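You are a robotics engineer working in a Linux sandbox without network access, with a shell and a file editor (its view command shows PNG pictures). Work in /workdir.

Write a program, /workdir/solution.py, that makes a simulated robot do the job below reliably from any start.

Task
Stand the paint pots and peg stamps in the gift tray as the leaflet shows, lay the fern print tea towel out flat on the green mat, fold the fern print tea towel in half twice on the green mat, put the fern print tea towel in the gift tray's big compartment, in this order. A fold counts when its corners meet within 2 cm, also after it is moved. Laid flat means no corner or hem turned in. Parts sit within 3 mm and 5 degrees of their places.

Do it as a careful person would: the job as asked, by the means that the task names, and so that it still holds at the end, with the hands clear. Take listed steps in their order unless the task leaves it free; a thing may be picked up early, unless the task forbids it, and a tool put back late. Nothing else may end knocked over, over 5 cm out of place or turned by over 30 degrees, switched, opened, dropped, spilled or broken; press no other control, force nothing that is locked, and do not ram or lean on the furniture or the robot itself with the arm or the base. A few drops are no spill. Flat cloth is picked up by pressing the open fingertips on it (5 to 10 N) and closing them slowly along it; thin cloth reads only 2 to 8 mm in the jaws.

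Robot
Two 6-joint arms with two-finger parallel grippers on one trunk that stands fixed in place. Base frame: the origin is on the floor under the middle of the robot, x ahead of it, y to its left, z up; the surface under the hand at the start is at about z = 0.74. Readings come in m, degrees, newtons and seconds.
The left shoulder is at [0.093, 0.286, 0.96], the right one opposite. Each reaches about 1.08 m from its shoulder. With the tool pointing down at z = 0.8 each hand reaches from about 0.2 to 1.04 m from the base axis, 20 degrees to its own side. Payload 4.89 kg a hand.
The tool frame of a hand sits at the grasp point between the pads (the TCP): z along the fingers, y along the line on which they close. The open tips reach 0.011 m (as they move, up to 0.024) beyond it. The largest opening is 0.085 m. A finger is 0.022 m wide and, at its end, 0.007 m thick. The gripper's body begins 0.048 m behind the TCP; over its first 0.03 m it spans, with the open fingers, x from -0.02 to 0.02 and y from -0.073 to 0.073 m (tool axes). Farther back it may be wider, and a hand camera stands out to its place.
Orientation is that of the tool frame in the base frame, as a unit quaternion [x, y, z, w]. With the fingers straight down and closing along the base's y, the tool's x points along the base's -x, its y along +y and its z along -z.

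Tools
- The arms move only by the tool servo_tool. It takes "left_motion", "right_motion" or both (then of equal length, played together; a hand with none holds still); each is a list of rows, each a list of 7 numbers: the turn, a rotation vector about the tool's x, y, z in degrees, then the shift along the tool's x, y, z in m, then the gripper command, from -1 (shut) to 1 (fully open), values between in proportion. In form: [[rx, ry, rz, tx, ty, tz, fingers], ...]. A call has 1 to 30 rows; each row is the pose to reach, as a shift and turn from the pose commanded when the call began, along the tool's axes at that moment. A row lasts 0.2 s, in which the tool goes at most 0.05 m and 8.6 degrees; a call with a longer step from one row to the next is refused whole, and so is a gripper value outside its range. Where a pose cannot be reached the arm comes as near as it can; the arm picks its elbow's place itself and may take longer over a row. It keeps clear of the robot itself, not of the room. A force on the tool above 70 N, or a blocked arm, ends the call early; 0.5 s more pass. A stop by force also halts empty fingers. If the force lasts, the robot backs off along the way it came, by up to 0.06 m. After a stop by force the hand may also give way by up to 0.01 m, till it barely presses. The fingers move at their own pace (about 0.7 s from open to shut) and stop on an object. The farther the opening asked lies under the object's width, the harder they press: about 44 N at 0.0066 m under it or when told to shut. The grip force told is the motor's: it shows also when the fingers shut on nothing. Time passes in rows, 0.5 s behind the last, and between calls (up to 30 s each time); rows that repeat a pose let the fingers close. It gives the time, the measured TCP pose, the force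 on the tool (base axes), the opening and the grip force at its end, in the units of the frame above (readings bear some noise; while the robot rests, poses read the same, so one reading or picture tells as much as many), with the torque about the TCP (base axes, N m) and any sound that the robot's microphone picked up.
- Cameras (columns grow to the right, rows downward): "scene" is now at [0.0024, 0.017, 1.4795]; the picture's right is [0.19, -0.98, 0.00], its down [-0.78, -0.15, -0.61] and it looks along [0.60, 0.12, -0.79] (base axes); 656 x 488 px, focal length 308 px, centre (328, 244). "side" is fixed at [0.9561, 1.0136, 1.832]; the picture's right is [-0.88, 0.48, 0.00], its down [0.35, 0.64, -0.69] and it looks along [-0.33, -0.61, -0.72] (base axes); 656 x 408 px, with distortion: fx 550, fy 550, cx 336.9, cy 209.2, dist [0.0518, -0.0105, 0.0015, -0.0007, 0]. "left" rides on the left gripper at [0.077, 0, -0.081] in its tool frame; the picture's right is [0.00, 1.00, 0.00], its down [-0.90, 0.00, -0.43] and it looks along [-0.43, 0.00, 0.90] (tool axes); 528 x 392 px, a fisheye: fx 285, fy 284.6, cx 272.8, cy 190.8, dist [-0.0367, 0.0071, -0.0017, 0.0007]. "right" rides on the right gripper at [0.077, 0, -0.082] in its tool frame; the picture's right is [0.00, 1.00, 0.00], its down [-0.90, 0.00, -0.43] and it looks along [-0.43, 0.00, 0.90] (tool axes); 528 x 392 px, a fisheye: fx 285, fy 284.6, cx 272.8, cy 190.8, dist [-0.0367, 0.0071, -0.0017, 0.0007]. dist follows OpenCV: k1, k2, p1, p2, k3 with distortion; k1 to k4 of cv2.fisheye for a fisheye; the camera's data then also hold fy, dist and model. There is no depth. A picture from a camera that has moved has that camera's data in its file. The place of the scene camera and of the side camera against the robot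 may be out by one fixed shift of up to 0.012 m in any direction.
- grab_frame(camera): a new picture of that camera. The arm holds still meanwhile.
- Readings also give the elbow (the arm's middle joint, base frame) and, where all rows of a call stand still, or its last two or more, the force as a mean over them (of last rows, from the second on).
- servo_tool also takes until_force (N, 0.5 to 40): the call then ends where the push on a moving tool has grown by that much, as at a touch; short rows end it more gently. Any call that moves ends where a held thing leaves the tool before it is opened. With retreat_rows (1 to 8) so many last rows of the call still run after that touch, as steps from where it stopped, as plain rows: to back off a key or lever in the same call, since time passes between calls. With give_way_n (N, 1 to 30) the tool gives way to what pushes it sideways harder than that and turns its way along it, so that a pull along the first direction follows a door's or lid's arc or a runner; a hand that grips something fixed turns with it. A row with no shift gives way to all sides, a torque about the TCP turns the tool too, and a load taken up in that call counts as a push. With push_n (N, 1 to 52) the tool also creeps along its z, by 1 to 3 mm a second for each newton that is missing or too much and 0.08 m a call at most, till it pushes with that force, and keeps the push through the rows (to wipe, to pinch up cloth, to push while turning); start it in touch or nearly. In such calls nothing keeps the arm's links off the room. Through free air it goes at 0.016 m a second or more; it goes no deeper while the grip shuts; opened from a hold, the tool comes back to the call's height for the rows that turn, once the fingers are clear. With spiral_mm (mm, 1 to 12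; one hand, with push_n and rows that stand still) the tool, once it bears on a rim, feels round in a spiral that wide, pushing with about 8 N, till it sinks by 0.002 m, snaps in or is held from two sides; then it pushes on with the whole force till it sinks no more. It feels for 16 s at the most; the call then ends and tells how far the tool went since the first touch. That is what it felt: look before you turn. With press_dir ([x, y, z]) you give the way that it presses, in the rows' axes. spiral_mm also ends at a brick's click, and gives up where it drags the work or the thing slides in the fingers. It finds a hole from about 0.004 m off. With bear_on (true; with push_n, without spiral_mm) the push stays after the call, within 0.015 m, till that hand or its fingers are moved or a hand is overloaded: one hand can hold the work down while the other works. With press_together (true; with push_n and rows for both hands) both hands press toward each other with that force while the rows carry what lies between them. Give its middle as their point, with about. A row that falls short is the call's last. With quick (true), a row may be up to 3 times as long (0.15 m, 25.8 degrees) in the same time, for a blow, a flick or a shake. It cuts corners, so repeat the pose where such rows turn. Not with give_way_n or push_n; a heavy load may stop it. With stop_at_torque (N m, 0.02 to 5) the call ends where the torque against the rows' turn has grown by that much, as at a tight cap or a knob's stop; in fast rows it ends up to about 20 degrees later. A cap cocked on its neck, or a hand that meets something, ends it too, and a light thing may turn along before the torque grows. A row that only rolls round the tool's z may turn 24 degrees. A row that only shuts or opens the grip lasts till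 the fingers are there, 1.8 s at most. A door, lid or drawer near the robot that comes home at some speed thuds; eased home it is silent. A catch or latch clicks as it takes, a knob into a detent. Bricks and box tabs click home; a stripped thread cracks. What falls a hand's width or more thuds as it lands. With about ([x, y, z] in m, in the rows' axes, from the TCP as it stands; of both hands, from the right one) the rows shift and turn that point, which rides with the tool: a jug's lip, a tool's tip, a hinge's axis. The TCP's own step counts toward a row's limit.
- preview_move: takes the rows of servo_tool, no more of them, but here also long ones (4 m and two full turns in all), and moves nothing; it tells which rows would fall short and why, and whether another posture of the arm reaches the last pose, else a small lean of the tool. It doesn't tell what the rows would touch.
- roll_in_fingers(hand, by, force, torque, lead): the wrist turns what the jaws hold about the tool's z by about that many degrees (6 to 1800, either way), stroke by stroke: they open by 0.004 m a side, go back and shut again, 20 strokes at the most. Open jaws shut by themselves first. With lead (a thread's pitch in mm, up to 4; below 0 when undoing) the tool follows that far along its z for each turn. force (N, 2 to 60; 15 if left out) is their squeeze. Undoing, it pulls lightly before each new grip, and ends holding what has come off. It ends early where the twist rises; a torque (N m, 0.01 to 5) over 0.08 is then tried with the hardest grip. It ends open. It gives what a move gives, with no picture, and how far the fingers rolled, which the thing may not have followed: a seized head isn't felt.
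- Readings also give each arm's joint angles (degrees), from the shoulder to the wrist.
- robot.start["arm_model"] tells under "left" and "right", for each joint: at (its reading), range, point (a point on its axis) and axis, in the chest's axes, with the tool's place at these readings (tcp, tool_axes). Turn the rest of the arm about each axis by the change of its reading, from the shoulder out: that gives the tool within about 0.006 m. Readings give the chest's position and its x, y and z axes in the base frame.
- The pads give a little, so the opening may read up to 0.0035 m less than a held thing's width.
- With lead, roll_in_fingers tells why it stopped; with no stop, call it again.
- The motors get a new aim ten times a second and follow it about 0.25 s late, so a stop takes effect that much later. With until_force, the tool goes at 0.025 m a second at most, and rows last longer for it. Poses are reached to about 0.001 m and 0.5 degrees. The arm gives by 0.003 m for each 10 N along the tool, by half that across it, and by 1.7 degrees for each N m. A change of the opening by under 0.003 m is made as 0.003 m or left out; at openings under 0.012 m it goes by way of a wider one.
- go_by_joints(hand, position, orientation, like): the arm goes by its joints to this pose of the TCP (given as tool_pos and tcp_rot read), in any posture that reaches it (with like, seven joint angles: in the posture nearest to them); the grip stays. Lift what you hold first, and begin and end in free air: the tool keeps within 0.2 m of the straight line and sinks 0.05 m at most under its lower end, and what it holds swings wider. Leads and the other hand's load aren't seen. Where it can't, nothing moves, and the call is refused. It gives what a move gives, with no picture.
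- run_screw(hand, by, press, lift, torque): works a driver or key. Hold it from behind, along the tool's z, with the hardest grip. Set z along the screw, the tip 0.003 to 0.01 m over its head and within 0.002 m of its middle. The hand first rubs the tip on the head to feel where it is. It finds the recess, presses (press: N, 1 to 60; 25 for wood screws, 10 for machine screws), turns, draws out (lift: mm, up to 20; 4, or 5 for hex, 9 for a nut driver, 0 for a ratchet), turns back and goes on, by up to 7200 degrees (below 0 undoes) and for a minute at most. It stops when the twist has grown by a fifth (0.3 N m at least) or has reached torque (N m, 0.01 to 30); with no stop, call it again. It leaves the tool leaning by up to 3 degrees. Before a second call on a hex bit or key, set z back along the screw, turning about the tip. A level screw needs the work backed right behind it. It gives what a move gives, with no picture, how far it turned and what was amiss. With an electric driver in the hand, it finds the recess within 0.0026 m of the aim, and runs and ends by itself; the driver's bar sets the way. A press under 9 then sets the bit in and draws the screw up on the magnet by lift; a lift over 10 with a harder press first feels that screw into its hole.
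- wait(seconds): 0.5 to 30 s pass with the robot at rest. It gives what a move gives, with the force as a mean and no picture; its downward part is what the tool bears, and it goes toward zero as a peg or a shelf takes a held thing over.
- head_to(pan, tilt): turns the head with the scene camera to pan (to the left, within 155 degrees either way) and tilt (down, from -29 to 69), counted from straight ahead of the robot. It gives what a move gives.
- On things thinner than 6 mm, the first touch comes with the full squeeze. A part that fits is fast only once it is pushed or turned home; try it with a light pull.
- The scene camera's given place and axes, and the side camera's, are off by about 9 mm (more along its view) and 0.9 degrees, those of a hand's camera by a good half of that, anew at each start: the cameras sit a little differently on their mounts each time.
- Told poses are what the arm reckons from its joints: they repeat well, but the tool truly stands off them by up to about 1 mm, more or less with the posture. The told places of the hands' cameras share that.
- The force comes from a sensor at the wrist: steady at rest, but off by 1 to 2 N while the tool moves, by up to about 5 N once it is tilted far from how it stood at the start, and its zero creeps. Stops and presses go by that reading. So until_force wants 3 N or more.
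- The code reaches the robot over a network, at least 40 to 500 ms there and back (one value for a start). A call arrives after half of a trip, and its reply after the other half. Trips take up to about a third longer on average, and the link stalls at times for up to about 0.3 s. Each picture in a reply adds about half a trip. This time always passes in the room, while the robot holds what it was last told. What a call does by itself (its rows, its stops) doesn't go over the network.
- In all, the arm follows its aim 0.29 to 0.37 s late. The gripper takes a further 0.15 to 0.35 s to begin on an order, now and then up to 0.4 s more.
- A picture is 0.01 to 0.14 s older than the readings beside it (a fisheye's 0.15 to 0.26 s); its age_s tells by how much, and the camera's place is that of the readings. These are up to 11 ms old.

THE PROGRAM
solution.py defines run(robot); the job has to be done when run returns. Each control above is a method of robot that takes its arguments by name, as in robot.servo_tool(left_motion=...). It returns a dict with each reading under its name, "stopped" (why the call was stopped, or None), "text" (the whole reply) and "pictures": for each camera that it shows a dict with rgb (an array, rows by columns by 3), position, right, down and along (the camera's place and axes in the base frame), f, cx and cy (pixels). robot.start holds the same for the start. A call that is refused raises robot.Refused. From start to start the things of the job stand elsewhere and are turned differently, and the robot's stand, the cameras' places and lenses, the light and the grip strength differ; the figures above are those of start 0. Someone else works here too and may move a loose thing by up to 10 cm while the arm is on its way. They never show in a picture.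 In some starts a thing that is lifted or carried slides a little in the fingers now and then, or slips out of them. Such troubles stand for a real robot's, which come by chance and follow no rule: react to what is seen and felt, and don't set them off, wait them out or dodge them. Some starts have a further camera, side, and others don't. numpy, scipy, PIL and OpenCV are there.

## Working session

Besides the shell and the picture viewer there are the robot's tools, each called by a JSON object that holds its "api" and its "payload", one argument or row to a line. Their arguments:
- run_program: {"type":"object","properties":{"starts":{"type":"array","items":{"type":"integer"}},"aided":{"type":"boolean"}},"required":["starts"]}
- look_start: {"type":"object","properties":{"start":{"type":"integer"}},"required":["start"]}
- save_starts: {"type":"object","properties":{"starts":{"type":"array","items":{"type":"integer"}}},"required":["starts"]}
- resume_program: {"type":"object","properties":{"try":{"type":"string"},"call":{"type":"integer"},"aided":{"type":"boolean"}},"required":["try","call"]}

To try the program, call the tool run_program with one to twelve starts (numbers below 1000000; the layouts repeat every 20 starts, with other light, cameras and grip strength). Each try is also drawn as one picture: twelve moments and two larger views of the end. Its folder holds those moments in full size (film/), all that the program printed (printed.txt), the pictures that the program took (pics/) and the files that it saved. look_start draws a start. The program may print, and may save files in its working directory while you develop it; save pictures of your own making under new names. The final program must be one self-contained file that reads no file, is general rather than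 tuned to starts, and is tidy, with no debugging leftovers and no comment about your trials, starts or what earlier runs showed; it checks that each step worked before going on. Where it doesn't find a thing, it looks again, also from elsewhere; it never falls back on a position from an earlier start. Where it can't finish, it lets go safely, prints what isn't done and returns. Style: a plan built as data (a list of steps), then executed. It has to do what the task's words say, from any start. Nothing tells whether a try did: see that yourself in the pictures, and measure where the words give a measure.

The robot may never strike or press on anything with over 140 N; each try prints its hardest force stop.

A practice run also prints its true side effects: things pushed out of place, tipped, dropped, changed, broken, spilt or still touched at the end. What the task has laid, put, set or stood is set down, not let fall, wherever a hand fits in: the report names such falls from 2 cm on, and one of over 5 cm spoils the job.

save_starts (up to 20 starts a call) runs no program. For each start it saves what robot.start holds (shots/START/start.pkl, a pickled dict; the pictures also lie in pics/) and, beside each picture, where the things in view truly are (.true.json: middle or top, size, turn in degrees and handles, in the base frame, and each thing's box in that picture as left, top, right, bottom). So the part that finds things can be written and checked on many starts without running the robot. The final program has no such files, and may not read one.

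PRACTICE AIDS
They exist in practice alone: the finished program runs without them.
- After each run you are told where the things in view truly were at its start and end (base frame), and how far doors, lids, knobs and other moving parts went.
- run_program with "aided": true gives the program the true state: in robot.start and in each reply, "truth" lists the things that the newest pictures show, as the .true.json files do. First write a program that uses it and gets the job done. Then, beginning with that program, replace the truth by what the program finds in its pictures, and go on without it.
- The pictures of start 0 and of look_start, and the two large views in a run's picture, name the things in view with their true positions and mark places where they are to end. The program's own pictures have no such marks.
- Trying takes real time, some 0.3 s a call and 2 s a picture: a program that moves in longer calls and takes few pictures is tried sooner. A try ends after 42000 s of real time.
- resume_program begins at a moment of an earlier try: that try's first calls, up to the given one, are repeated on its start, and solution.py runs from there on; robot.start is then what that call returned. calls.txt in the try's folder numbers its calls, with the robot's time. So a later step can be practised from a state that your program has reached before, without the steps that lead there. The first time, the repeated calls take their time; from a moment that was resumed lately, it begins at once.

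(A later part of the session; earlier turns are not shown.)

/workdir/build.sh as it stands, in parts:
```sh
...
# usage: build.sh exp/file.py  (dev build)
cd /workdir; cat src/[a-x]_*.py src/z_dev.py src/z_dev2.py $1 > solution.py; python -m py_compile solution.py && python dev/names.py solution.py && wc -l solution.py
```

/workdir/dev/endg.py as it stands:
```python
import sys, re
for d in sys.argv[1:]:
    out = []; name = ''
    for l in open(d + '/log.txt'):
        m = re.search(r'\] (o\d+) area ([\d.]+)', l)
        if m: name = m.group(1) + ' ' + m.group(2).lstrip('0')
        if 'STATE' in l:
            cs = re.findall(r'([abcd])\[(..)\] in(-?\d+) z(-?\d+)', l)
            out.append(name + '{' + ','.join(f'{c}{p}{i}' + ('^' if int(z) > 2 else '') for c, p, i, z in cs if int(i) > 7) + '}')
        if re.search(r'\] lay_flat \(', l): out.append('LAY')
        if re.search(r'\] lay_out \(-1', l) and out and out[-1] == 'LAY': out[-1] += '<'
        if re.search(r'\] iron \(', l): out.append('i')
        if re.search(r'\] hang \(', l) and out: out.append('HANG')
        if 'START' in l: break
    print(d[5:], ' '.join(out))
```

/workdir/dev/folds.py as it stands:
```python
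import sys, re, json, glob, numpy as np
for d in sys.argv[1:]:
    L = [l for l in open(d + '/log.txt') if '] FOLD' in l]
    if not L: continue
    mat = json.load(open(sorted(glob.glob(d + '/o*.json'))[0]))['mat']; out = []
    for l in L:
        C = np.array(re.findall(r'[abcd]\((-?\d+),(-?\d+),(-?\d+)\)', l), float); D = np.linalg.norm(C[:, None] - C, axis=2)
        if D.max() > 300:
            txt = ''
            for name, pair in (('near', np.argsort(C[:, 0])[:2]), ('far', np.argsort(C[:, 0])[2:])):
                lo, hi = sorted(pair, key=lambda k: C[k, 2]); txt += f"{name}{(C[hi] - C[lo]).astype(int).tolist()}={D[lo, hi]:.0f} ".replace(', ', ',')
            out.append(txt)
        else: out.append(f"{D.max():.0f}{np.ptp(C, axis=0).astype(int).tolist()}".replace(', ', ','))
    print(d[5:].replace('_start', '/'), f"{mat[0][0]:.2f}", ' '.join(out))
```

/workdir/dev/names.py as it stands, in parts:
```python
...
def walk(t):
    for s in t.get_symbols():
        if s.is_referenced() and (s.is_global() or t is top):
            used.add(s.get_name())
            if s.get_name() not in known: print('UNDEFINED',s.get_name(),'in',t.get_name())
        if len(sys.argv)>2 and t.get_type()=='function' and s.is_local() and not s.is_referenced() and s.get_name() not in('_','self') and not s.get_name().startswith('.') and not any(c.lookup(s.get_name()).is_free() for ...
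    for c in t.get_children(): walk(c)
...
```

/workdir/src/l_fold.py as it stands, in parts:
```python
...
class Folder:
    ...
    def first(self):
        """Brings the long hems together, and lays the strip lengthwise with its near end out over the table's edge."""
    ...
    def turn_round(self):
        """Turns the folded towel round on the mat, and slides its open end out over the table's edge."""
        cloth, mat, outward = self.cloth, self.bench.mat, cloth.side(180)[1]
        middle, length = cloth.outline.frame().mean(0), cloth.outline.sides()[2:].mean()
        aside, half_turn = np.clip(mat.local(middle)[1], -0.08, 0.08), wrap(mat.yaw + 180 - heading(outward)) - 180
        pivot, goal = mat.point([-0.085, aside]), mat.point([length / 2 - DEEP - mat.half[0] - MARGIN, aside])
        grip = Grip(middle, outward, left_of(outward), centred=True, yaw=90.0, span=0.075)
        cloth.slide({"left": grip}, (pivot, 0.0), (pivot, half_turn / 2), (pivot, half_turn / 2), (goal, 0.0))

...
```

```bash
cd /workdir && sed -i 's/cloth, mat, outward = self.cloth, self.bench.mat, cloth.side(180)\[1\]/cloth, mat, outward = self.cloth, self.bench.mat, self.cloth.side(180)[1]/' src/l_fold.py && cat > dev/unbound.py <<'EOF'
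# names read in a function before any statement has bound them
import ast, sys
tree = ast.parse(open(sys.argv[1]).read())
def own(node):
    for c in ast.iter_child_nodes(node):
        if isinstance(c, (ast.FunctionDef, ast.Lambda)): continue
        yield c; yield from own(c)
for f in ast.walk(tree):
    if not isinstance(f, ast.FunctionDef): continue
    args = {a.arg for a in ast.walk(f.args) if isinstance(a, ast.arg)}; first = {}
    comp = {n.id for c in own(f) if isinstance(c, ast.comprehension) for n in ast.walk(c.target) if isinstance(n, ast.Name)}
    for s in own(f):
        targets = s.targets if isinstance(s, ast.Assign) else [s.target] if isinstance(s, ast.For) else []
        end = (s.end_lineno, s.end_col_offset) if isinstance(s, ast.Assign) else (s.iter.end_lineno, s.iter.end_col_offset) if targets else None
        for t in targets:
            for n in ast.walk(t):
                if isinstance(n, ast.Name) and isinstance(n.ctx, ast.Store): first[n.id] = min(first.get(n.id, end), end)
    for n in own(f):
        if isinstance(n, ast.Name) and isinstance(n.ctx, ast.Load) and n.id in first and n.id not in args | comp and (n.lineno, n.col_offset) < first[n.id]:
            print('UNBOUND?', f.name, n.id, n.lineno)
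EOF
python dev/unbound.py solution.py; sed -i 's#python dev/names.py solution.py#python dev/names.py solution.py \&\& python dev/unbound.py solution.py#' build.sh; ./build.sh exp/full.py
sed -i "s/        if re.search(r'\\\\] iron/        if re.search(r'\\\\] turn_over \\\\(\\\\)', l): out.append('TURN')\n&/; s/if 'START' in l: break/if 'START' in l or 'STEP fold' in l: break/" dev/endg.py; python dev/endg.py runs/085_*; python dev/folds.py runs/085_*
```

```text
UNBOUND? turn_round cloth 2156
ATTR? outline min 554
2456 solution.py
085_start100 LAY o13 .96{cFL9^,dFR13} i o14 .97{aNR91^,dFR115^} HANG o17 .95{bNL12,dFR13^} LAY o18 .99{bNL10} i o19 .99{bNL9} i o20 1.01{}
085_start101 LAY o13 .95{bFR26} i o14 .99{bFR32} TURN o15 .98{aFL9^,bFR31,cNR93,dFL87} o16 1.01{bNR32^,dFL8^} i o17 1.00{bNR32^} i o18 1.00{bNR10^}
085_start102 o04 .99{cNR12^} LAY o05 .99{cNR12^} i o06 1.01{cNR10^} i o07 1.00{} i o08 1.00{} TURN o09 1.00{aFL8^,bFR10,cNR22,dFL14} o10 1.02{} i o11 1.01{} i o12 1.02{}
085_start105 o11 .93{bFR11^} LAY o12 .98{bFR12} i o13 1.01{} i o14 1.01{}
085_start106 LAY o05 .99{bFR8,cNR8^,dNL8} i o06 1.00{} i o07 1.01{}
085_start108 TURN o06 .91{bNR11^,cFR17^,dFL17^} TURN o08 1.01{} i o09 1.01{} i o10 1.01{}
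085_start111 LAY TURN o06 .95{bFR9} HANG o10 .92{bFR10} LAY o11 .98{} i o12 .99{} i o13 1.01{}
085_start112 o04 .94{aFL9^,bFR19,dNL69^} LAY o05 .99{bFR13,dNL10} i o06 .99{bFR13} i o07 1.01{bFR10}
085_start113 LAY o23 .96{aFR19,bFL22^,dNR9^} i o24 .97{aFR22,bFL13^} i o25 .98{aFR20,bFL12^} i o26 .97{aFR21^,bFL10^} TURN o27 .95{aFR24^,bFL12^} o28 1.00{aNR14,bNL10} i o29 .99{aNR15,bNL8} i o30 .99{aNR18^} i o31 .99{aNR19,bNL9} TURN o32 .99{aNR15,dFR13} o33 .99{aFR41^,bFL10^} i o34 .99{aFR33^,bFL8^} i o35 .98{aFR34^,bFL9^} i
085_start114 o09 .97{} LAY o10 .96{bFR10} i o11 1.00{} i o12 1.00{}
085_start117 o08 .97{bFR10^} LAY HANG LAY o12 .98{} i o13 1.00{dNL8} i o14 1.01{}
085_start119 LAY< o08 .98{} i o09 1.01{} i o10 1.01{}
085/100 0.57 near[-4,8,12]=15 far[2,-3,0]=4  18[5,9,16]
085/101 0.78 near[10,3,23]=25 far[4,1,2]=5  13[2,5,13]
085/102 0.72 near[3,6,3]=7 far[1,1,1]=2  14[12,7,3]
085/105 0.67 near[1,7,3]=8 far[1,5,3]=6  11[5,7,11]
085/106 0.77 near[-3,9,16]=19 far[3,-12,1]=12  17[10,16,8]
085/108 0.77 near[3,6,9]=11 far[-2,8,3]=9  18[12,13,6]
085/111 0.73 near[1,6,4]=7 far[3,4,2]=5  11[9,5,6]
085/112 0.67 near[-8,17,4]=19 far[0,7,1]=7  21[14,15,8]
085/114 0.77 near[-3,6,4]=8 far[0,12,2]=12  11[7,11,5]
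085/117 0.72 near[2,8,7]=11 far[1,-7,0]=7  17[1,14,10]
085/119 0.72 near[-1,7,1]=7 far[-3,7,4]=9  10[7,7,8]
```

```bash
cd /workdir && for s in runs/085_*; do python dev/fs.py $s | sed 's/|c[0-9]* /|/g; s/([0-9 ]*)//g; s/RuntimeError: CAPPED//g; s/UnboundL.*//; s/085_start//' | cut -c1-1500; done
```

```text
100: te? ye pi bl gr re bl found7 max2mm/0deg/-1z t449
   |o01 .23 R4a hang |o02 .24 L2b diag s341> |o03 .40 R4a hang |o04 .35 L3b diag s361> |o05 .41 R8a hang |o06 .31 L3c diag s378> |o07 .31 R2d hem  s407< |o08 .33 L2b hang !slip |o09 .31 L2c hang |o10 .29 R7a diag s464> |o11 .40 L2b hem  s340< |o12 .77 R3d L2c LAY s350> |o13 .96  |o14 .97  L2b hang |o15 .42 R2d diag s490> |o16 .55 R3a L4b hem  s352< |o17 .95  R3d L2c LAY s346> |o18 .99  |o19 .99  |o20 1.01 
   L3b R4d s407 |o21 .50 F[4 15] clasp[2,3] |o22 .26 F[8 17 4 12 7 18] 
101: te? ye?^ pi^ bl gr. re bl?. found7 max2mm/0deg/-1z t449
   |o01 .24 L3d hang |o02 .34 R7b diag s386> |o03 .47 R2c L9d hem  s303< |o04 .54 L3a hang |o05 .43 R2c diag s490> |o06 .56 L2d hem  s365< !slip hang |o07 .28 L3a diag s424> |o08 .48 L40d R41c |o09 .50 L3a hang |o10 .26 R3c diag s405> |o11 .57 L2d hem  s339< |o12 .86  R2b L2a LAY s328> |o13 .95  |o14 .99 ^ |o15 .98  clasp[2,2] s356> |o16 1.01  |o17 1.00  |o18 1.00 
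   L3a R3b s410 |o19 .48 F[25 5] clasp[4,4] |o20 .26 F[3 13 12 3 12 5] 
102: te? ye! yellow pot didn't get t? pi^ bl gr re bl^. found7 max1mm/0deg/-1z t518
   |o01 .24 L4d hang |o02 .33 R3b diag s434> |o03 .58 R3c L3d hem  s363< |o04 .99  R3b L2a LAY s350> |o05 .99  |o06 1.01  |o07 1.00  |o08 1.00 ^ |o09 1.00  clasp[2,2] s346> |o10 1.02  |o11 1.01  |o12 1.02 
   L4a R4b s408 |o13 .47 F[7 2] clasp[4,4] |o14 .24 F[12 12 5 2 14 11] 
105: te? ye pi?^ bl gr rex bl? found7 max1mm/0deg/-1z t456
   |o01 .24 L4d hang |o02 .32 R4b diag s382> |o03 .41 L4a hem  s294< |o04 .43 L3a hang |o05 .26 R4c diag s451> |o06 .29 L2a hem  s380< |o07 .51 R2b hang |o08 .44 L40d |o09 .43 L2d diag s490> |o10 .54 R3c hem  s357< |o11 .93  R2b L2a LAY s352> |o12 .98  |o13 1.01  |o14 1.01 
   L3d R2b s407 |o15 .51 F[8 6] clasp[3,4] |o16 .26 F[11 6 10 4 8 11] 
106: te? ye pi?^ bl gr re bl? found5 max2mm/0deg/-1z t433
   |o01 .24 L4d hang |o02 .29 R4b diag s399> |o03 .46 R3c L3d hem  s340< |o04 .82 R3b L2a LAY s377> |o05 .99  |o06 1.00  |o07 1.01 
   L2d R2b s410 |o08 .50 F[19 12] clasp[4,3] |o09 .26 F[11 11 13 13 17 10] 
108: te?! teal pot didn't get the? ye! yellow pot didn't get t?^ pi! pink pot didn't get the?^ bl grx re bl found7 max1mm/0deg/-1z t570
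   |o01 .31 L3d hang |o02 .49 R3b diag s490> |o03 .56 R3c L3d hem  s359< |o04 .89 ^ |o05 .88  clasp[3,3] s285> |o06 .91 ^ |o07 .90  clasp[2,2] s340> |o08 1.01  |o09 1.01  |o10 1.01 
   L3d R3c s409 |o11 .49 F[11 9] clasp[3,3] |o12 .26 F[13 12 10 8 18 9] 
111: te? ye! yellow pot didn't get t? pi^ bl gr. re.. bl... found7 max1mm/0deg/-1z t522
   |o01 .24 L4d hang |o02 .28 R4b diag s390> |o03 .46 R3c L4d hem  s293< |o04 .72 R3b L3a LAY s382> |o05 .90 ^ |o06 .95  !slip clasp[1,1]! a hand didn't get there wit put |o07 .52 L3a hang |o08 .38 R5c diag s458> |o09 .54 L2d hem  s365< |o10 .92  R2b L2a LAY s345> |o11 .98  |o12 .99  |o13 1.01 
   L3d R2c s408 |o14 .50 F[7 5] clasp[4,2] |o15 .26 F[9 9 5 5 11 8] 
112: te? ye pi bl gr. re bl? found7 max2mm/0deg/-1z t400
   |o01 .24 L4d hang |o02 .36 R6b diag s405> |o03 .49 R3c L2d hem  s317< |o04 .94  R2b L2a LAY s361> |o05 .99  |o06 .99  |o07 1.01 
   L3d R3b s412 |o08 .50 F[19 7] clasp[4,3] |o09 .26 F[12 9 21 8 13 17] 
113: te? ye pi^! pink pot didn't get the? bl gr? re bl found7 max1mm/0deg/-1z t461
   |o01 .24 L4d hang |o02 .33 R2b diag s490> |o03 .25 L2a hang |o04 .33 R2a diag s490> |o05 .57 R2d L3c hem  !slip hang |o06 .33 R3a diag s475> |o07 .40 R2d L3c hem  s361< |o08 .22 L6a hang |o09 .26 R4a diag s385> |o10 .44 L2d hem  !slip hang |o11 .34 L3c diag s474> |o12 .49 R2d hem  !empty hang |o13 .31 R4a diag s453> |o14 .55 R40d L40c |o15 .56 R3a hang |o16 .29 L3c diag s336> |o17 .37 L3c R4a hem  s390< |o18 .37 L2d hang |o19 .40 R7b diag s490> |o20 .52 L3c hem  s235< |o21 .76 R2d hem  s364< |o22 .81 R8a L2b LAY s329> |o23 .96  |o24 .97  |o25 .98  |o26 .97 ^ |o27 .95  clasp[2,2] s367> |o28 1.00  |o29 .99  |o30 .99  |o31 .99 ^ |o32 .99  clasp[2,4] s343> |o33 .99  |o34 .99  |o35 .98  
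114: te? ye. pi bl grx rex bl? found7 max2mm/0deg/-1z t430
   |o01 .24 L4d hang |o02 .29 R4b diag s379> |o03 .60 L3a hem  s401< |o04 .64 L2d hang !slip |o05 .23 R8d hang |o06 .21 L4a diag !empty hang |o07 .32 R4c diag s467> |o08 .57 L2d hem  s367< |o09 .97  R2b L2a LAY s363> |o10 .96  |o11 1.00  |o12 1.00 
   L3d R3c s410 |o13 .50 F[8 12] clasp[4,2] |o14 .26 F[7 6 9 11 9 9] 
117: te?! teal pot didn't get the? ye! yellow pot didn't get t?^ pi! pink pot didn't get the?^ bl! blue pot didn't get the? gr! green stamp didn't get ? re! red stamp didn't get th? bl! black stamp didn't get ? found7 max1mm/0deg/-1z t529
   |o01 .31 R3c hang |o02 .33 L4a diag s403> |o03 .59 L2d R3c hem  !slip put |o04 .14 R4b hang !stop hang |o05 .24 L8a diag s311 hang |o06 .36 R3c diag s490> |o07 .55 L2d hem  s379< |o08 .97  R3b L2a LAY !empty! towel isn't in fing hang |o09 .39 L3d diag s440> |o10 .51 R3c hem  s293< |o11 .85 R2b L2a LAY s350> |o12 .98  |o13 1.00  |o14 1.01 
   L2d R4c s410 |o15 .49 F[11 7] clasp[3,5] |o16 .26 F[12 7 12 7 7 17] 
119: te? ye pi bl grx re. bl found6 max1mm/0deg/-1z t445
   |o01 .24 L3d hang |o02 .36 R40b |o03 .37 R2b diag s443> |o04 .60 L2a hem  !empty hang |o05 .30 R3b diag s399> |o06 .74 R40c L40d |o07 .77 L2d R3c LAY s347< |o08 .98  |o09 1.01  |o10 1.01 
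   L3a R2b s410 |o11 .51 F[7 9] clasp[4,3] |o12 .26 F[9 3 10 6 6 9] 
```

```bash
cd /workdir; ls; ls src; wc -l src/*.py; cat build.sh; ls runs | tail -15
```

```text
__pycache__
build.sh
dev
exp
pics
runs
shots
solution.py
src
start0
a_head.py
b_camera.py
base0.py
c_rig.py
d_mat.py
e_parts.py
f_tray.py
g_bench.py
h_pack.py
i_towel.py
j_cloth.py
k_spread.py
l_fold.py
m_plan.py
z_dev.py
z_dev2.py
    88 src/a_head.py
    72 src/b_camera.py
    85 src/base0.py
   156 src/c_rig.py
   151 src/d_mat.py
   211 src/e_parts.py
    89 src/f_tray.py
    89 src/g_bench.py
   398 src/h_pack.py
   194 src/i_towel.py
   362 src/j_cloth.py
   238 src/k_spread.py
   145 src/l_fold.py
    46 src/m_plan.py
    57 src/z_dev.py
    99 src/z_dev2.py
  2480 total
#!/bin/bash
# usage: build.sh exp/file.py  (dev build)
cd /workdir; cat src/[a-x]_*.py src/z_dev.py src/z_dev2.py $1 > solution.py; python -m py_compile solution.py && python dev/names.py solution.py && python dev/unbound.py solution.py && wc -l solution.py
082_start93
083_start93
084_start93
085_start100
085_start101
085_start102
085_start105
085_start106
085_start108
085_start111
085_start112
085_start113
085_start114
085_start117
085_start119
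```

```bash
cd /workdir; cat src/l_fold.py; cat src/m_plan.py
```

```text
# ---------------------------------------------------------------- folding the towel and putting it in the tray

DEEP = 0.029  # the overhang of the twice folded towel's open end, where the fingers have to reach four layers


def fits(outline, width, length):
    """Whether an outline is a rectangle whose sides lie within the (least, most) of a width and a length."""
    least, most = np.array([width, width, length, length]).T
    return bool((least < outline.sides()).all() and (outline.sides() < most).all() and outline.gaps().max() < 0.02)


def is_strip(outline):
    ends = side_lengths([outline.corner_near(point).tip for point in outline.frame()])[:2]
    return fits(outline, (0.126, 0.158), (0.415, 0.452)) and ends.max() < 0.158


def is_quarter(outline):
    return fits(outline, (0.128, 0.165), (0.198, 0.231))


def is_stowed(points):
    """Whether the towel's points, in the tray's axes, fill a quarter's rectangle inside the big compartment."""
    if len(points) < 100 or (np.abs(points - COMPARTMENT) > COMPARTMENT_HALF + 0.01).any(1).mean() > 0.005:
        return False
    width, length = sorted(cv2.minAreaRect(points.astype(np.float32))[1])
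    return 0.128 < width < 0.178 and 0.195 < length < 0.242 and cv2.contourArea(cv2.convexHull(points.astype(np.float32))) > 0.88 * width * length


class Folder:
    """Folds by pinching up both ends of the middle line and drawing the hanging halves onto the mat together."""

    def __init__(self, cloth):
        self.cloth, self.rig, self.bench = cloth, cloth.rig, cloth.bench

    def aside(self):
        """How far to the left on the mat the strip lies, where both arms reach its ends."""
        centre = self.bench.mat.centre
        return min(np.interp(centre[0], [0.68, 0.78], [0.0, 0.08]) - centre[1], 0.14)

    def overhang(self):
        """How far the towel's near side stands out over the table's edge."""
        return (self.cloth.edge()[0] - self.cloth.side(180)[0]) @ direction(self.bench.mat.yaw)

    def to_edge(self, overhang):
        """Slides the towel till its near side stands out about that far over the table's edge, unless it does so already."""
        cloth, ahead = self.cloth, direction(self.bench.mat.yaw)
        if abs(self.overhang() - overhang) > 0.012:
            (near, outward), inset = cloth.side(180), max(overhang, self.overhang()) + 0.016
            grip = Grip(near - inset * outward, left_of(outward), -outward, centred=True, span=0.075)
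            cloth.slide({"left": grip}, (cloth.edge(self.aside())[0] + (inset - overhang) * ahead, 0.0))
            cloth.look(NEARER)

    def first(self):
        """Brings the long hems together, and lays the strip lengthwise with its near end out over the table's edge."""
        cloth, mat, span = self.cloth, self.bench.mat, 0.07
        (left, outward), (right, _) = cloth.side(90), cloth.side(-90)
        cloth.pinch({hand: Grip(end - 0.016 * SIDE[hand] * outward, left_of(outward), -SIDE[hand] * outward, True, heading(outward), span)
                     for hand, end in zip(HANDS, (left, right) + 0.002 * left_of(outward))})
        spread, depth, edge = cloth.spread(), (SHORT - span) / 2, -mat.half[0] - MARGIN
        cloth.swing(cloth.middle(), 0.03)
        cloth.stretch(spread + 0.025)
        cloth.swing(cloth.middle(), depth + 0.04, rest=2)
        cloth.swing(mat.point([edge - 0.04, 0.0]), depth + 0.04, wrap(mat.yaw + 90 - heading(cloth.bar())))
        cloth.swing(mat.point([edge - 0.04, 0.0]), 0.025, rest=2)
        cloth.swing(mat.point([edge + depth + 0.055, 0.0]), 0.018, step=0.015)
        ahead, aside = edge + LONG / 2, self.aside() - 0.055
        lean = np.interp(mat.centre[0], [0.68, 0.76], [12.5, 0.0]) * direction(mat.yaw + 90)
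        cloth.swing(mat.point([edge + depth + 0.08, 0.0]), depth + 0.045, step=0.015)
        cloth.swing(mat.point([ahead, aside + 0.177]), depth + 0.045, -90, lean=lean, rest=2)
        for to_go, height in ((0.175, depth + 0.02), (0.08, depth - 0.014), (0.022, 0.036), (0.004, 0.018)):
            cloth.swing(mat.point([ahead, aside + to_go]), height, lean=lean, step=0.015)
        cloth.swing(mat.point([ahead - OVERHANG, aside]), 0.014, lean=0.6 * lean + 17 * direction(mat.yaw + 90), step=0.008)
        cloth.release(*HANDS, opening=0.026)
        if not is_strip(cloth.look(NEARER)):
            raise Trouble("the corners of the fold don't meet")

    def far_end_shift(self, far, way, drawn):
        """How far the strip's far end lies off the place it was drawn to, as both hands see it."""
        shifts = [self.cloth.outline.shift(self.rig.picture(hand), far + SIDE[hand] * SHORT / 5 * left_of(way), self.bench.mat, drawn, 0.04)
                  for hand in HANDS]
        return np.mean([shift for shift in shifts if shift is not None] or [np.zeros(2)], axis=0)

    def second(self):
        """Takes the strip's near end, draws the strip in and lays that end on the far one."""
        cloth, mat = self.cloth, self.bench.mat
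        self.to_edge(OVERHANG)
        (far, _), (left, outward), (right, inward) = cloth.side(0), cloth.side(90), cloth.side(-90)
        way, edge = left_of(unit(inward - outward)), cloth.edge()
        spots = {"left": crossing((left - 0.016 * outward, way), edge), "right": crossing((right - 0.014 * inward, way), edge)}
        cloth.clasp(spots, direction(mat.yaw), OVERHANG)
        skew, reach = wrap(heading(way) + 90 - heading(cloth.bar())), (far - cloth.middle()[:2]) @ way
        drawn = (np.clip(0.8 - mat.centre[0], 0.05, 0.11) - mat.local(far)[0]) * way
        start, half = cloth.middle()[:2] + drawn, reach - LONG / 2 - 0.01
        cloth.swing(start, 0.012, lean=25 * way, step=0.015)
        for along, height, lean in ((0.5, 0.48, 15), (1.0, 0.82, 0)):
            cloth.swing(start + along * half * way, 0.018 + height * half, skew / 2, lean=lean * way, step=0.02, rest=1)
        shift = self.far_end_shift(far, way, drawn)
        askew = np.degrees(shift @ left_of(way) / LONG)
        for along, height, lean in ((1.6, 0.44, -15), (1.95, 0.14, -25), (2.06, 0.0, -30)):
            spot = start + along * half * way + min(along - 0.8, 1) * shift
            cloth.swing(spot, 0.018 + height * half, (skew + askew) / 3, lean=lean * way, step=0.02)
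        cloth.release(*HANDS, opening=0.03)
        if not is_quarter(cloth.look()):
            raise Trouble("the corners of the fold don't meet")

    def turn_round(self):
        """Turns the folded towel round on the mat, and slides its open end out over the table's edge."""
        cloth, mat, outward = self.cloth, self.bench.mat, self.cloth.side(180)[1]
        middle, length = cloth.outline.frame().mean(0), cloth.outline.sides()[2:].mean()
        aside, half_turn = np.clip(mat.local(middle)[1], -0.08, 0.08), wrap(mat.yaw + 180 - heading(outward)) - 180
        pivot, goal = mat.point([-0.085, aside]), mat.point([length / 2 - DEEP - mat.half[0] - MARGIN, aside])
        grip = Grip(middle, outward, left_of(outward), centred=True, yaw=90.0, span=0.075)
        cloth.slide({"left": grip}, (pivot, 0.0), (pivot, half_turn / 2), (pivot, half_turn / 2), (goal, 0.0))

    def way_in(self):
        """The way along the big compartment in which the towel is drawn in, and how the fingers lean back toward it."""
        tray = self.bench.tray
        onward = direction(90 + wrap(tray.yaw - 90, 180))
        for way, angle in ((onward, 35), (onward, 28), (onward, 20), (-onward, 35)):
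            axes = leaning(-angle * way) @ tool(heading(-way) + 90)
            if self.rig.room("left", at(tray.point(COMPARTMENT) + 0.125 * way, TABLE + 0.1), axes) > 12:
                return way, -angle * way
        return onward, UPRIGHT

    def stow(self):
        """Clamps the open end, which keeps the corners together, and draws the towel over the rim into the big compartment."""
        cloth, mat, tray = self.cloth, self.bench.mat, self.bench.tray
        (way, lean), ahead, depth = self.way_in(), direction(mat.yaw), LONG / 2 - DEEP + 0.005
        rim = tray.point(COMPARTMENT) - tray.half[0] * way
        if not is_quarter(cloth.look(NEARER)):
            raise Trouble("the folds have shifted")
        self.to_edge(DEEP - 0.004)
        cloth.clasp({"left": crossing(cloth.side(180), cloth.edge()) - 0.01 * left_of(ahead)}, ahead, DEEP, closer=0.005, dip=0.036)
        cloth.swing(cloth.middle()[:2] + 0.3 * depth * ahead, 0.5 * depth, lean=-10 * ahead, step=0.02)
        cloth.swing(cloth.middle()[:2] + 0.3 * depth * ahead, depth + 0.07, lean=-12 * ahead, step=0.02)
        cloth.swing(rim - 0.15 * way, depth + 0.07, heading(-way) - mat.yaw, lean=8 * way, rest=3)
        for along, height in ((-0.145, depth + 0.005), (-0.04, depth - 0.035), (0.04, 0.08), (0.13, 0.055)):
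            cloth.swing(rim + along * way, height, lean=8 * way, step=0.015)
        cloth.swing(rim + 0.18 * way, 0.03, step=0.015)
        cloth.swing(tray.point(COMPARTMENT) + (depth - LONG / 4 - 0.006) * way, 0.021, lean=lean, step=0.012)
        cloth.release("left", opening=0.024)
        if not is_stowed(tray.local(cloth.look_at_tray()[0])):
            raise Trouble("the towel doesn't lie neatly in the big compartment")


# ---------------------------------------------------------------- the plan

SETBACKS = 10  # how many failed steps are made good before the robot gives up

Step = collections.namedtuple("Step", "what action needs", defaults=[None])  # needs tests the towel's outline


def make_plan(bench, cloth):
    packer, spreader, folder = Packer(bench), Spreader(cloth), Folder(cloth)
    return [
        Step("find the mat and the tray", bench.get_bearings),
        *(Step(f"stand the {name} in its hole", functools.partial(packer.pack, name)) for name in HOLES),
        Step("check that every part sits in its hole", packer.review),
        Step("lay the towel out flat on the mat", spreader.spread),
        Step("fold the towel in half", folder.first, spreader.is_flat),
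        Step("fold the towel in half again", folder.second, is_strip),
        Step("turn the towel's open end to the table's edge", folder.turn_round, is_quarter),
        Step("find the tray again", packer.review, is_quarter),
        Step("put the towel in the big compartment", folder.stow, is_quarter),
        Step("take the hands away", bench.stand_back)]


def recover(plan, index, bench, cloth):
    """Lets go after a failed step, and gives the latest step up to it for which the towel is fit."""
    outline = None
    with contextlib.suppress(Trouble):
        cloth.put_down()
        bench.let_go()
        outline = cloth.look(NEARER) if plan[index].needs else None
    while plan[index].needs and not (outline and plan[index].needs(outline)):
        index -= 1
    return index


def run(robot):
    bench = Bench(robot)
    cloth = Cloth(bench)
    plan, index, setbacks = make_plan(bench, cloth), 0, 0
    while index < len(plan) and setbacks <= SETBACKS:
        try:
            plan[index].action()
            index += 1
        except Trouble as trouble:
            print(f"Couldn't {plan[index].what}: {trouble}.")
            index, setbacks = recover(plan, index, bench, cloth), setbacks + 1
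    print("Not done: " + "; ".join(step.what for step in plan[index:]) + "." if plan[index:] else "The job is done.")
```

```bash
cd /workdir; cat src/j_cloth.py
```

```text
# ---------------------------------------------------------------- handling cloth

SPAN = 0.04  # the opening from which the fingers gather cloth
PRESS = 9.0  # newtons, with which they bear on it
INSET = 0.011  # from a hem to the middle of the fingertips
BRINK = 0.006  # from a corner to the inner face of the finger that is set on it
CAMERA = np.array([0.077, 0.0, -0.081])  # in the tool's frame
EMPTY = 0.0008  # shut fingers that read less hold no cloth
OVERHANG = 0.024  # how far a hem is laid out over the table's edge, to be taken by its faces
NEARER = 0.07  # how much nearer than usual a look has to reach to see that hem
UPRIGHT = np.zeros(2)


class Grip:
    """A pinch: the fingers meet at spot, both moving or only the one that goes along."""

    def __init__(self, spot, along, inward, centred=False, yaw=0.0, span=SPAN, pitch=0.0):
        self.spot, self.along, self.inward = np.array(spot), unit(along), unit(inward)
        self.centred, self.yaw, self.span, self.pitch = centred, yaw, span, pitch
        self.bulk = 0.0  # the way in which the towel leaves the fingers, counted from their yaw

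    @classmethod
    def at_corner(cls, tip, along, inward):
        """A pinch along a hem, which holds the very corner."""
        return cls(tip + (SPAN + BRINK) * along + INSET * inward, along, inward)

    @classmethod
    def across_corner(cls, corner):
        """A pinch whose ridge runs toward the corner's tip, and so leaves no flap."""
        depth = np.clip(0.03 / np.tan(np.radians(corner.angle / 2)), 0.034, 0.06)
        return cls(corner.tip + depth * corner.inward, left_of(corner.inward), corner.inward, centred=True)

    @property
    def start(self):
        """Where the middle between the open fingers is."""
        return self.spot - self.along * self.span / 2 * (not self.centred)


class Cloth:
    """Looks at the towel, pinches it, lifts it and lays it down."""

    def __init__(self, bench):
        self.bench, self.rig = bench, bench.rig
        self.held = {}  # the grip of each hand that holds the towel
        self.outward = {}
        self.outline = None

    def look(self, nearer=0.0):
        """The towel's outline, from three places above the mat; the view reaches that much nearer to the robot."""
        rig, mat, pictures = self.rig, self.bench.mat, []
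        hand = "right" if "left" in self.held else "left"
        if not self.held:
            self.bench.park(OTHER[hand])
        rig.rise(hand, CRUISE)
        for ahead, aside in ((0.04, 0.18), (-0.18, 0.1), (0.0, -0.02 if self.held else -0.06)):
            for back in np.arange(0, 0.2, 0.02):
                axes = tool(0, np.degrees(np.arctan2(back - ahead - nearer, 0.4)) - 12)
                place = at(mat.point([ahead - back, SIDE[hand] * aside]), TABLE + 0.4) - axes @ CAMERA
                if rig.room(hand, place, axes) > 6:
                    break
            rig.go(hand, (place, axes, WIDE), rest=1)
            pictures.append(rig.picture(hand))
        self.outline = Outline(pictures, mat, nearer)
        return self.outline

    def side(self, angle):
        """The middle and the outward normal of the towel's side that faces most nearly that way on the mat."""
        frame, way = self.outline.frame(), direction(self.bench.mat.yaw + angle)
        sides = [((first + last) / 2, left_of(unit(first - last))) for first, last in zip(frame, np.roll(frame, -1, 0))]
        return max(sides, key=lambda side: side[1] @ way)

    def edge(self, aside=0.0):
        """A point of the table's front edge, and its direction."""
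        mat = self.bench.mat
        return mat.point([-mat.half[0] - MARGIN, aside]), direction(mat.yaw + 90)

    def look_at_tray(self):
        bench = self.bench
        return towel_at_tray(bench.look("left", bench.tray.point(COMPARTMENT), 0.3), bench.tray, bench.mat)

    def find(self):
        """The towel's outline; if too little of it is on the mat, it is first fetched from in or beside the tray."""
        with contextlib.suppress(Trouble):
            if self.look().area > 0.1 * LONG * SHORT:
                return self.outline
        tray, (points, depths) = self.bench.tray, self.look_at_tray()
        local = tray.local(points)
        free = (np.abs(local - COMPARTMENT) < COMPARTMENT_HALF - 0.04).all(1) | (np.abs(local) > tray.half + 0.04).any(1)
        if (depths[free] > 0.012).any():
            grip = Grip(points[np.argmax(depths * free)], direction(tray.yaw), direction(tray.yaw + 90), centred=True)
            axes = self.stance("left", grip)
            if axes is None or self.bench.travel("left", self.touching(grip.spot, axes, SPAN) + 0.09 * UP, axes, SPAN):
                raise Trouble("a hand doesn't get to the towel")
            grip.yaw = yaw_of(axes)
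            self.gather({"left": grip})
            self.put_down()
        return self.look()

    def stance(self, hand, grip):
        """Tool axes for a pinch, as upright and as near the grip's yaw as the arm allows; None if out of reach."""
        yaw = grip.yaw + wrap(heading(grip.along) + 90 - grip.yaw, 180)
        for pitch in grip.pitch + np.array([0, 8, -8, 16, -16, 24, -24]):
            for axes in (tool(yaw, pitch), tool(wrap(yaw + 180), pitch)):
                rooms = (self.rig.room(hand, self.touching(spot, axes, 0.0) + lift * UP, axes)
                         for spot, lift in ((grip.start, 0.09), (grip.spot, 0.0)))
                if abs(yaw_of(axes)) < max(135, abs(grip.yaw) + 10) and all(room > 4 for room in rooms):
                    return axes
        return None

    def aloft(self, hand, tips, yaw, lean=UPRIGHT):
        """The pose with the fingertips at a place, leaning as told or as nearly so as the arm allows."""
        choices = []
        for slant in sorted(range(-36, 61, 6), key=abs):
            axes = leaning([slant, 0]) @ leaning(lean) @ tool(yaw, self.held[hand].pitch)
            place = tips - tip_reach(0.0) * axes[:, 2]
            choices.append((self.rig.room(hand, place, axes), place, axes))
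            if choices[-1][0] > 12:
                break
        return max(choices, key=lambda choice: choice[0])[1:]

    def tips(self, hand):
        place, axes = self.rig.aim[hand]
        return place + tip_reach(0.0) * axes[:, 2]

    def touching(self, spot, axes, opening):
        """Where the TCP is with the fingertips on the table at a spot."""
        return at(spot, TABLE + 0.011 * abs(axes[2, 0])) - tip_reach(opening) * axes[:, 2]

    def approach(self, hand, grip, axes):
        """Brings the open fingers over a grip, and corrects the grip by a close look."""
        rig = self.rig
        if axes is None or rig.go(hand, (self.touching(grip.start, axes, SPAN) + 0.09 * UP, axes, grip.span), rest=1):
            raise Trouble("a hand doesn't get to the towel")
        shift = self.outline.shift(rig.picture(hand), grip.start, self.bench.mat)
        if shift is None:
            raise Trouble("the towel isn't where it was")
        grip.spot, grip.yaw = grip.spot + shift, yaw_of(axes)
        grip.bulk = heading(grip.inward + grip.along * (not grip.centred)) - grip.yaw

    def pinch(self, grips):
        for hand in sorted(grips, key=lambda h: -self.rig.aim[h][0][2]):
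            self.approach(hand, grips[hand], self.stance(hand, grips[hand]))
        self.gather(grips)

    def press(self, grips, force):
        """Sets the open fingertips of one hand or both on the cloth under them."""
        rig = self.rig
        places = {h: self.touching(grip.start, rig.aim[h][1], grip.span) for h, grip in grips.items()}
        if rig.move(**{h: (place + 0.02 * UP,) for h, place in places.items()}):
            raise Trouble("a hand doesn't get to the towel")
        rig.move(step=0.005, options={"until_force": 5}, **{h: (place + 0.003 * UP,) for h, place in places.items()})
        rig.move(rest=1, options={"push_n": force}, **{h: (None,) for h in grips})

    def gather(self, grips):
        """Presses the fingertips on the cloth and closes them along it."""
        rig = self.rig
        self.press(grips, PRESS)
        tracks = {}
        for hand, grip in grips.items():
            poses = []
            for share in (0.25, 0.5, 0.75, 1.0):
                poses += [(None, None, grip.span * (1 - share))]
                poses += [(rig.aim[hand][0] + at(share * (grip.spot - grip.start), 0.0),)] * (not grip.centred)
            tracks[hand] = rig.track(hand, poses + [(None,)])
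            self.outward[hand] = -np.sign(grip.along @ rig.aim[hand][1][:2, 1])
        rig.play(tracks, push_n=PRESS)
        if any(rig.width(hand) < EMPTY for hand in grips):
            self.release(*grips)
            raise Trouble("the fingers didn't get hold of the towel")
        self.held.update(grips)

    def iron(self, grips):
        """Draws a hem out by its corners; then the inner fingers hold them down while the outer ones stroke them flat."""
        rig, tracks = self.rig, {}
        for hand, grip in sorted(grips.items()):
            self.approach(hand, grip, leaning(-1.5 * grip.inward) @ self.stance(hand, grip))
        self.press(grips, PRESS)
        pull = -0.011 * sum(grip.inward for grip in grips.values())
        for hand, grip in grips.items():
            drawn = rig.aim[hand][0] + at(pull - 0.009 * grip.inward, 0.0)
            stroke = [(drawn + at((grip.span - opening) / 2 * grip.inward, tip_reach(opening) - tip_reach(grip.span)), None, opening)
                      for opening in np.linspace(grip.span, 0.08, 15)]
            tracks[hand] = rig.track(hand, stroke, step=0.006)
        rig.play(tracks, push_n=PRESS)
        self.release(*grips, opening=0.08)

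    def slide(self, grips, *legs):
        """Presses the open fingertips on all layers and slides them; each leg gives the grips' spots a goal each, and a twist."""
        rig, stopped = self.rig, None
        for hand, grip in grips.items():
            self.approach(hand, grip, self.stance(hand, grip))
        self.press(grips, 5.0)
        offsets = {hand: rig.aim[hand][0][:2] - grip.spot for hand, grip in grips.items()}
        for *goals, twist in legs:
            poses = {hand: (at(goal + offsets[hand], rig.aim[hand][0][2]), turn("z", twist) @ rig.aim[hand][1])
                     for hand, goal in zip(grips, goals)}
            stopped = stopped or rig.move(step=0.008, rows=1 + abs(twist) // 4.5, rest=1, options={"push_n": 5.0}, **poses)
        self.release(*grips, opening=max(grip.span for grip in grips.values()))
        self.check(stopped)

    def clasp(self, spots, way, overhang, closer=0.0, dip=0.03, lean=38):
        """Takes the end that stands out over the table's edge by its faces: the lower fingers swing it up, then the upper ones shut."""
        rig, tracks = self.rig, {}
        arc = [np.maximum(overhang * direction(angle) - (overhang - 0.005) * direction(90 - lean) - [closer, 0], [0.004, -dip])
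               for angle in (-30, 0, 25, 45)]
        for hand, spot in spots.items():
            grip = Grip(spot, way, way, True, heading(way) + (90 if len(spots) == 1 else -90 * SIDE[hand]))
            axes = leaning(lean * way) @ tool(grip.yaw)
            under = -axes[:, 1] * np.sign(axes[2, 1])

            def jaw(out, height, opening=WIDE):
                """The pose with the lower pad's tip that far outside the edge, and that high."""
                return at(spot - out * way, TABLE + height) - under * opening / 2 - tip_reach(opening) * axes[:, 2], axes, opening

            while rig.room(hand, *jaw(overhang + 0.011, 0.1)[:2]) < 7 and distance(spot, grip.spot) < 0.05:
                spot = spot - 0.01 * SIDE[hand] * left_of(way)
            if rig.go(hand, jaw(overhang + 0.006, 0.1)):
                raise Trouble("a hand doesn't get to the towel")
            poses = [jaw(overhang + 0.011, -dip), *(jaw(*tip) for tip in arc)]
            for wider, opening in ((WIDE, 0.068), (0.068, 0.05), (0.05, 0.03), (0.03, 0.012), (0.012, 0.0)):
                poses += [jaw(*arc[-1], wider)[:2] + (opening,), jaw(*arc[-1], max(opening, 0.003))[:2] + (opening,)]
            tracks[hand] = rig.track(hand, poses, step=0.02) + poses[-1:] * 2
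            self.held[hand] = grip
        self.check(rig.play(tracks))

    def check(self, stopped):
        """Makes sure that a move went through with the cloth still in the fingers."""
        if any(self.rig.width(hand) < EMPTY for hand in self.held):
            raise Trouble("the towel isn't in the fingers")
        if stopped:
            raise Trouble("a hand didn't get there with the towel")

    def release(self, *hands, opening=SPAN):
        """Opens the fingers and lifts them off."""
        rig = self.rig
        rig.move(rest=1, **{h: (None, None, opening) for h in hands})
        clear = {h: (rig.aim[h][0] - 0.07 * rig.aim[h][1][:, 2],) for h in hands}
        if rig.move(step=0.025, **clear):
            rig.move(step=0.025, **clear)
        self.held = {h: grip for h, grip in self.held.items() if h not in hands}

    def smooth_out(self):
        """Lets go by undoing the pinch: the loose end is swept under the outer finger, which draws the ridge flat."""
        rig, tracks = self.rig, {}
        for hand in (h for h, grip in self.held.items() if not grip.centred):
            axes, spot = rig.aim[hand][1], self.tips(hand)[:2]
            way = self.outward[hand] * unit(axes[:2, 1])

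            def pose(out, lift, opening=0.0):
                return (self.touching(spot + out * way, axes, opening) + lift * UP,)

            poses = [pose(0, 0.02), pose(-0.006, 0.011), pose(-0.012, 0.005), pose(-0.014, 0.001), pose(-0.014, 0.001), pose(0, 0.001)]
            for opening in np.linspace(0, SPAN, 5)[1:]:
                poses += [pose(opening / 2, 0.001, opening), (None, None, opening)]
            tracks[hand] = rig.track(hand, poses)
        if tracks:
            rig.play(tracks)
        self.release(*self.held)

    def trail(self, hand):
        """Lets the towel hang from one hand, and draws it out along the mat toward that hand's side."""
        rig, mat, side, grip = self.rig, self.bench.mat, SIDE[hand], self.held[hand]
        self.bench.park(OTHER[hand])
        yaw = wrap(-90 * side - grip.bulk)
        yaw = yaw if abs(yaw) < 120 else wrap(yaw + 180)
        ahead = min(0.0, 0.72 - mat.centre[0])
        top, *way_down = (self.aloft(hand, at(mat.point([ahead, aside * side]), TABLE + height), yaw)
                          for aside, height in ((-0.15, 0.535), (-0.12, 0.49), (0.05, 0.32), (0.25, 0.12), (0.3, 0.09)))
        halfway = self.aloft(hand, at((self.tips(hand) + top[0]) / 2, TABLE + 0.33), (yaw + grip.yaw) / 2)
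        grip.yaw = yaw
        self.check(rig.go(hand, halfway, top, step=0.035, rest=4))
        self.check(rig.go(hand, *way_down, step=0.03))

    def middle(self):
        return np.mean([self.tips(h) for h in self.held], axis=0)

    def bar(self):
        """From the right hand's fingertips to the left one's."""
        return (self.tips("left") - self.tips("right"))[:2]

    def spread(self):
        return float(np.linalg.norm(self.bar()))

    def swing(self, middle, height, angle=0.0, scale=1.0, lean=UPRIGHT, step=0.03, rest=0):
        """Moves the hands that hold the cloth like the ends of a bar, which turns by an angle and grows by a scale."""
        hands, centre, goal = sorted(self.held), self.middle(), at(middle, TABLE + height)

        def tips(hand, share):
            arm = (self.tips(hand) - centre) * [1 + share * (scale - 1), 1 + share * (scale - 1), 1 - share]
            return centre + share * (goal - centre) + turn("z", share * angle) @ arm

        first = {h: self.rig.aim[h][1] for h in hands}
        for grip in self.held.values():
            limit = max(150, abs(grip.yaw))
            grip.yaw = np.clip(grip.yaw + angle, -limit, limit)
        last = {h: self.aloft(h, tips(h, 1.0), self.held[h].yaw, lean)[1] for h in hands}
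        turning = max(10 * Rotation.from_matrix(first[h].T @ between(first[h], last[h], 0.1)).magnitude() for h in hands)
        longest = max(distance(tips(h, 0.0), tips(h, 0.1)) for h in hands) * 10
        rows = int(max(longest / step, turning / 0.12)) + 1
        tracks = {h: [] for h in hands}
        for hand in hands:
            for share in np.r_[np.linspace(0, 1, rows + 1)[1:], [1.0] * rest]:
                axes = between(first[hand], last[hand], share)
                tracks[hand].append((tips(hand, share) - tip_reach(0.0) * axes[:, 2], axes, 0.0))
        self.check(self.rig.play(tracks))

    def stretch(self, longest):
        """Draws the hands apart till the cloth between them is taut, or they are that far apart."""
        rig = self.rig
        way, slack = unit(self.tips("left") - self.tips("right")), longest - self.spread()
        if slack > 0.004 and rig.move(step=0.0025, options={"until_force": 3.5},
                                      **{h: (rig.aim[h][0] + SIDE[h] * way * slack / 2,) for h in HANDS}):
            rig.move(**{h: (rig.aim[h][0] - SIDE[h] * way * 0.002,) for h in HANDS})
        self.check(None)

    def hoist(self, longest=0.49):
        """Hangs the towel between both hands, taut, over the middle of the mat; gives how far apart they are."""
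        mat = self.bench.mat
        near = mat.point([min(0.0, 0.72 - mat.centre[0]), 0.0])
        self.swing((self.middle()[:2] + near) / 2, 0.17, scale=0.96)
        self.swing(near, LONG + 0.01, wrap(mat.yaw + 90 - heading(self.bar())), rest=2)
        self.stretch(longest)
        return self.spread()

    def lay_out(self, away, depth, end, floor=0.0):
        """Lays down what hangs that deep so that it trails: away from the robot (1) over the table's edge, or toward it (-1)."""
        mat = self.bench.mat
        if away > 0:
            drag = end[0] + mat.half[0] + MARGIN + 0.025 - depth
            course = (drag, -0.03), (drag + 0.075, 0.065), (0.03, 0.06)
        else:
            drag = min(mat.half[0] - 0.025 - end[0] - depth, 0.09)
            course = (drag, -0.025), (0.01 + drag / 2, 0.015), (0.015, 0.06)
        for k, (to_drag, laid) in enumerate(course):
            spot = mat.point([end[0] - away * (depth - laid + to_drag), end[1]])
            self.swing(spot, floor + depth - laid, step=0.02 if k else 0.03, rest=0 if k else 3)
        self.swing(mat.point(end), floor + 0.022, step=0.02, rest=1)

    def free_empty_hands(self):
        for hand in [h for h in self.held if self.rig.width(h) < EMPTY]:
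            self.release(hand)

    def put_down(self):
        """Lowers what the hands still hold onto the mat and lets go."""
        rig, mat = self.rig, self.bench.mat
        self.free_empty_hands()
        if len(self.held) == 1:
            hand = next(iter(self.held))
            self.bench.park(OTHER[hand])
            tips = self.tips(hand)
            spot = mat.point(np.clip(mat.local(tips), [-0.03, -0.1], [0.03, 0.1]))
            high = max(tips[2], TABLE + 0.4 * (distance(spot, tips[:2]) > 0.15))
            way = at(tips, high), at(spot, high), at(spot, TABLE + 0.04)
            rig.go(hand, *(self.aloft(hand, place, self.held[hand].yaw) for place in way), step=0.03)
        elif self.held:
            shift = at(mat.centre - self.middle()[:2], 0.0)
            rig.move(step=0.03, **{h: (rig.aim[h][0] + shift,) for h in HANDS})
            rig.move(step=0.03, **{h: (rig.aim[h][0] + (TABLE + 0.04 - self.tips(h)[2]) * UP,) for h in HANDS})
        if self.held:
            self.release(*self.held)
```

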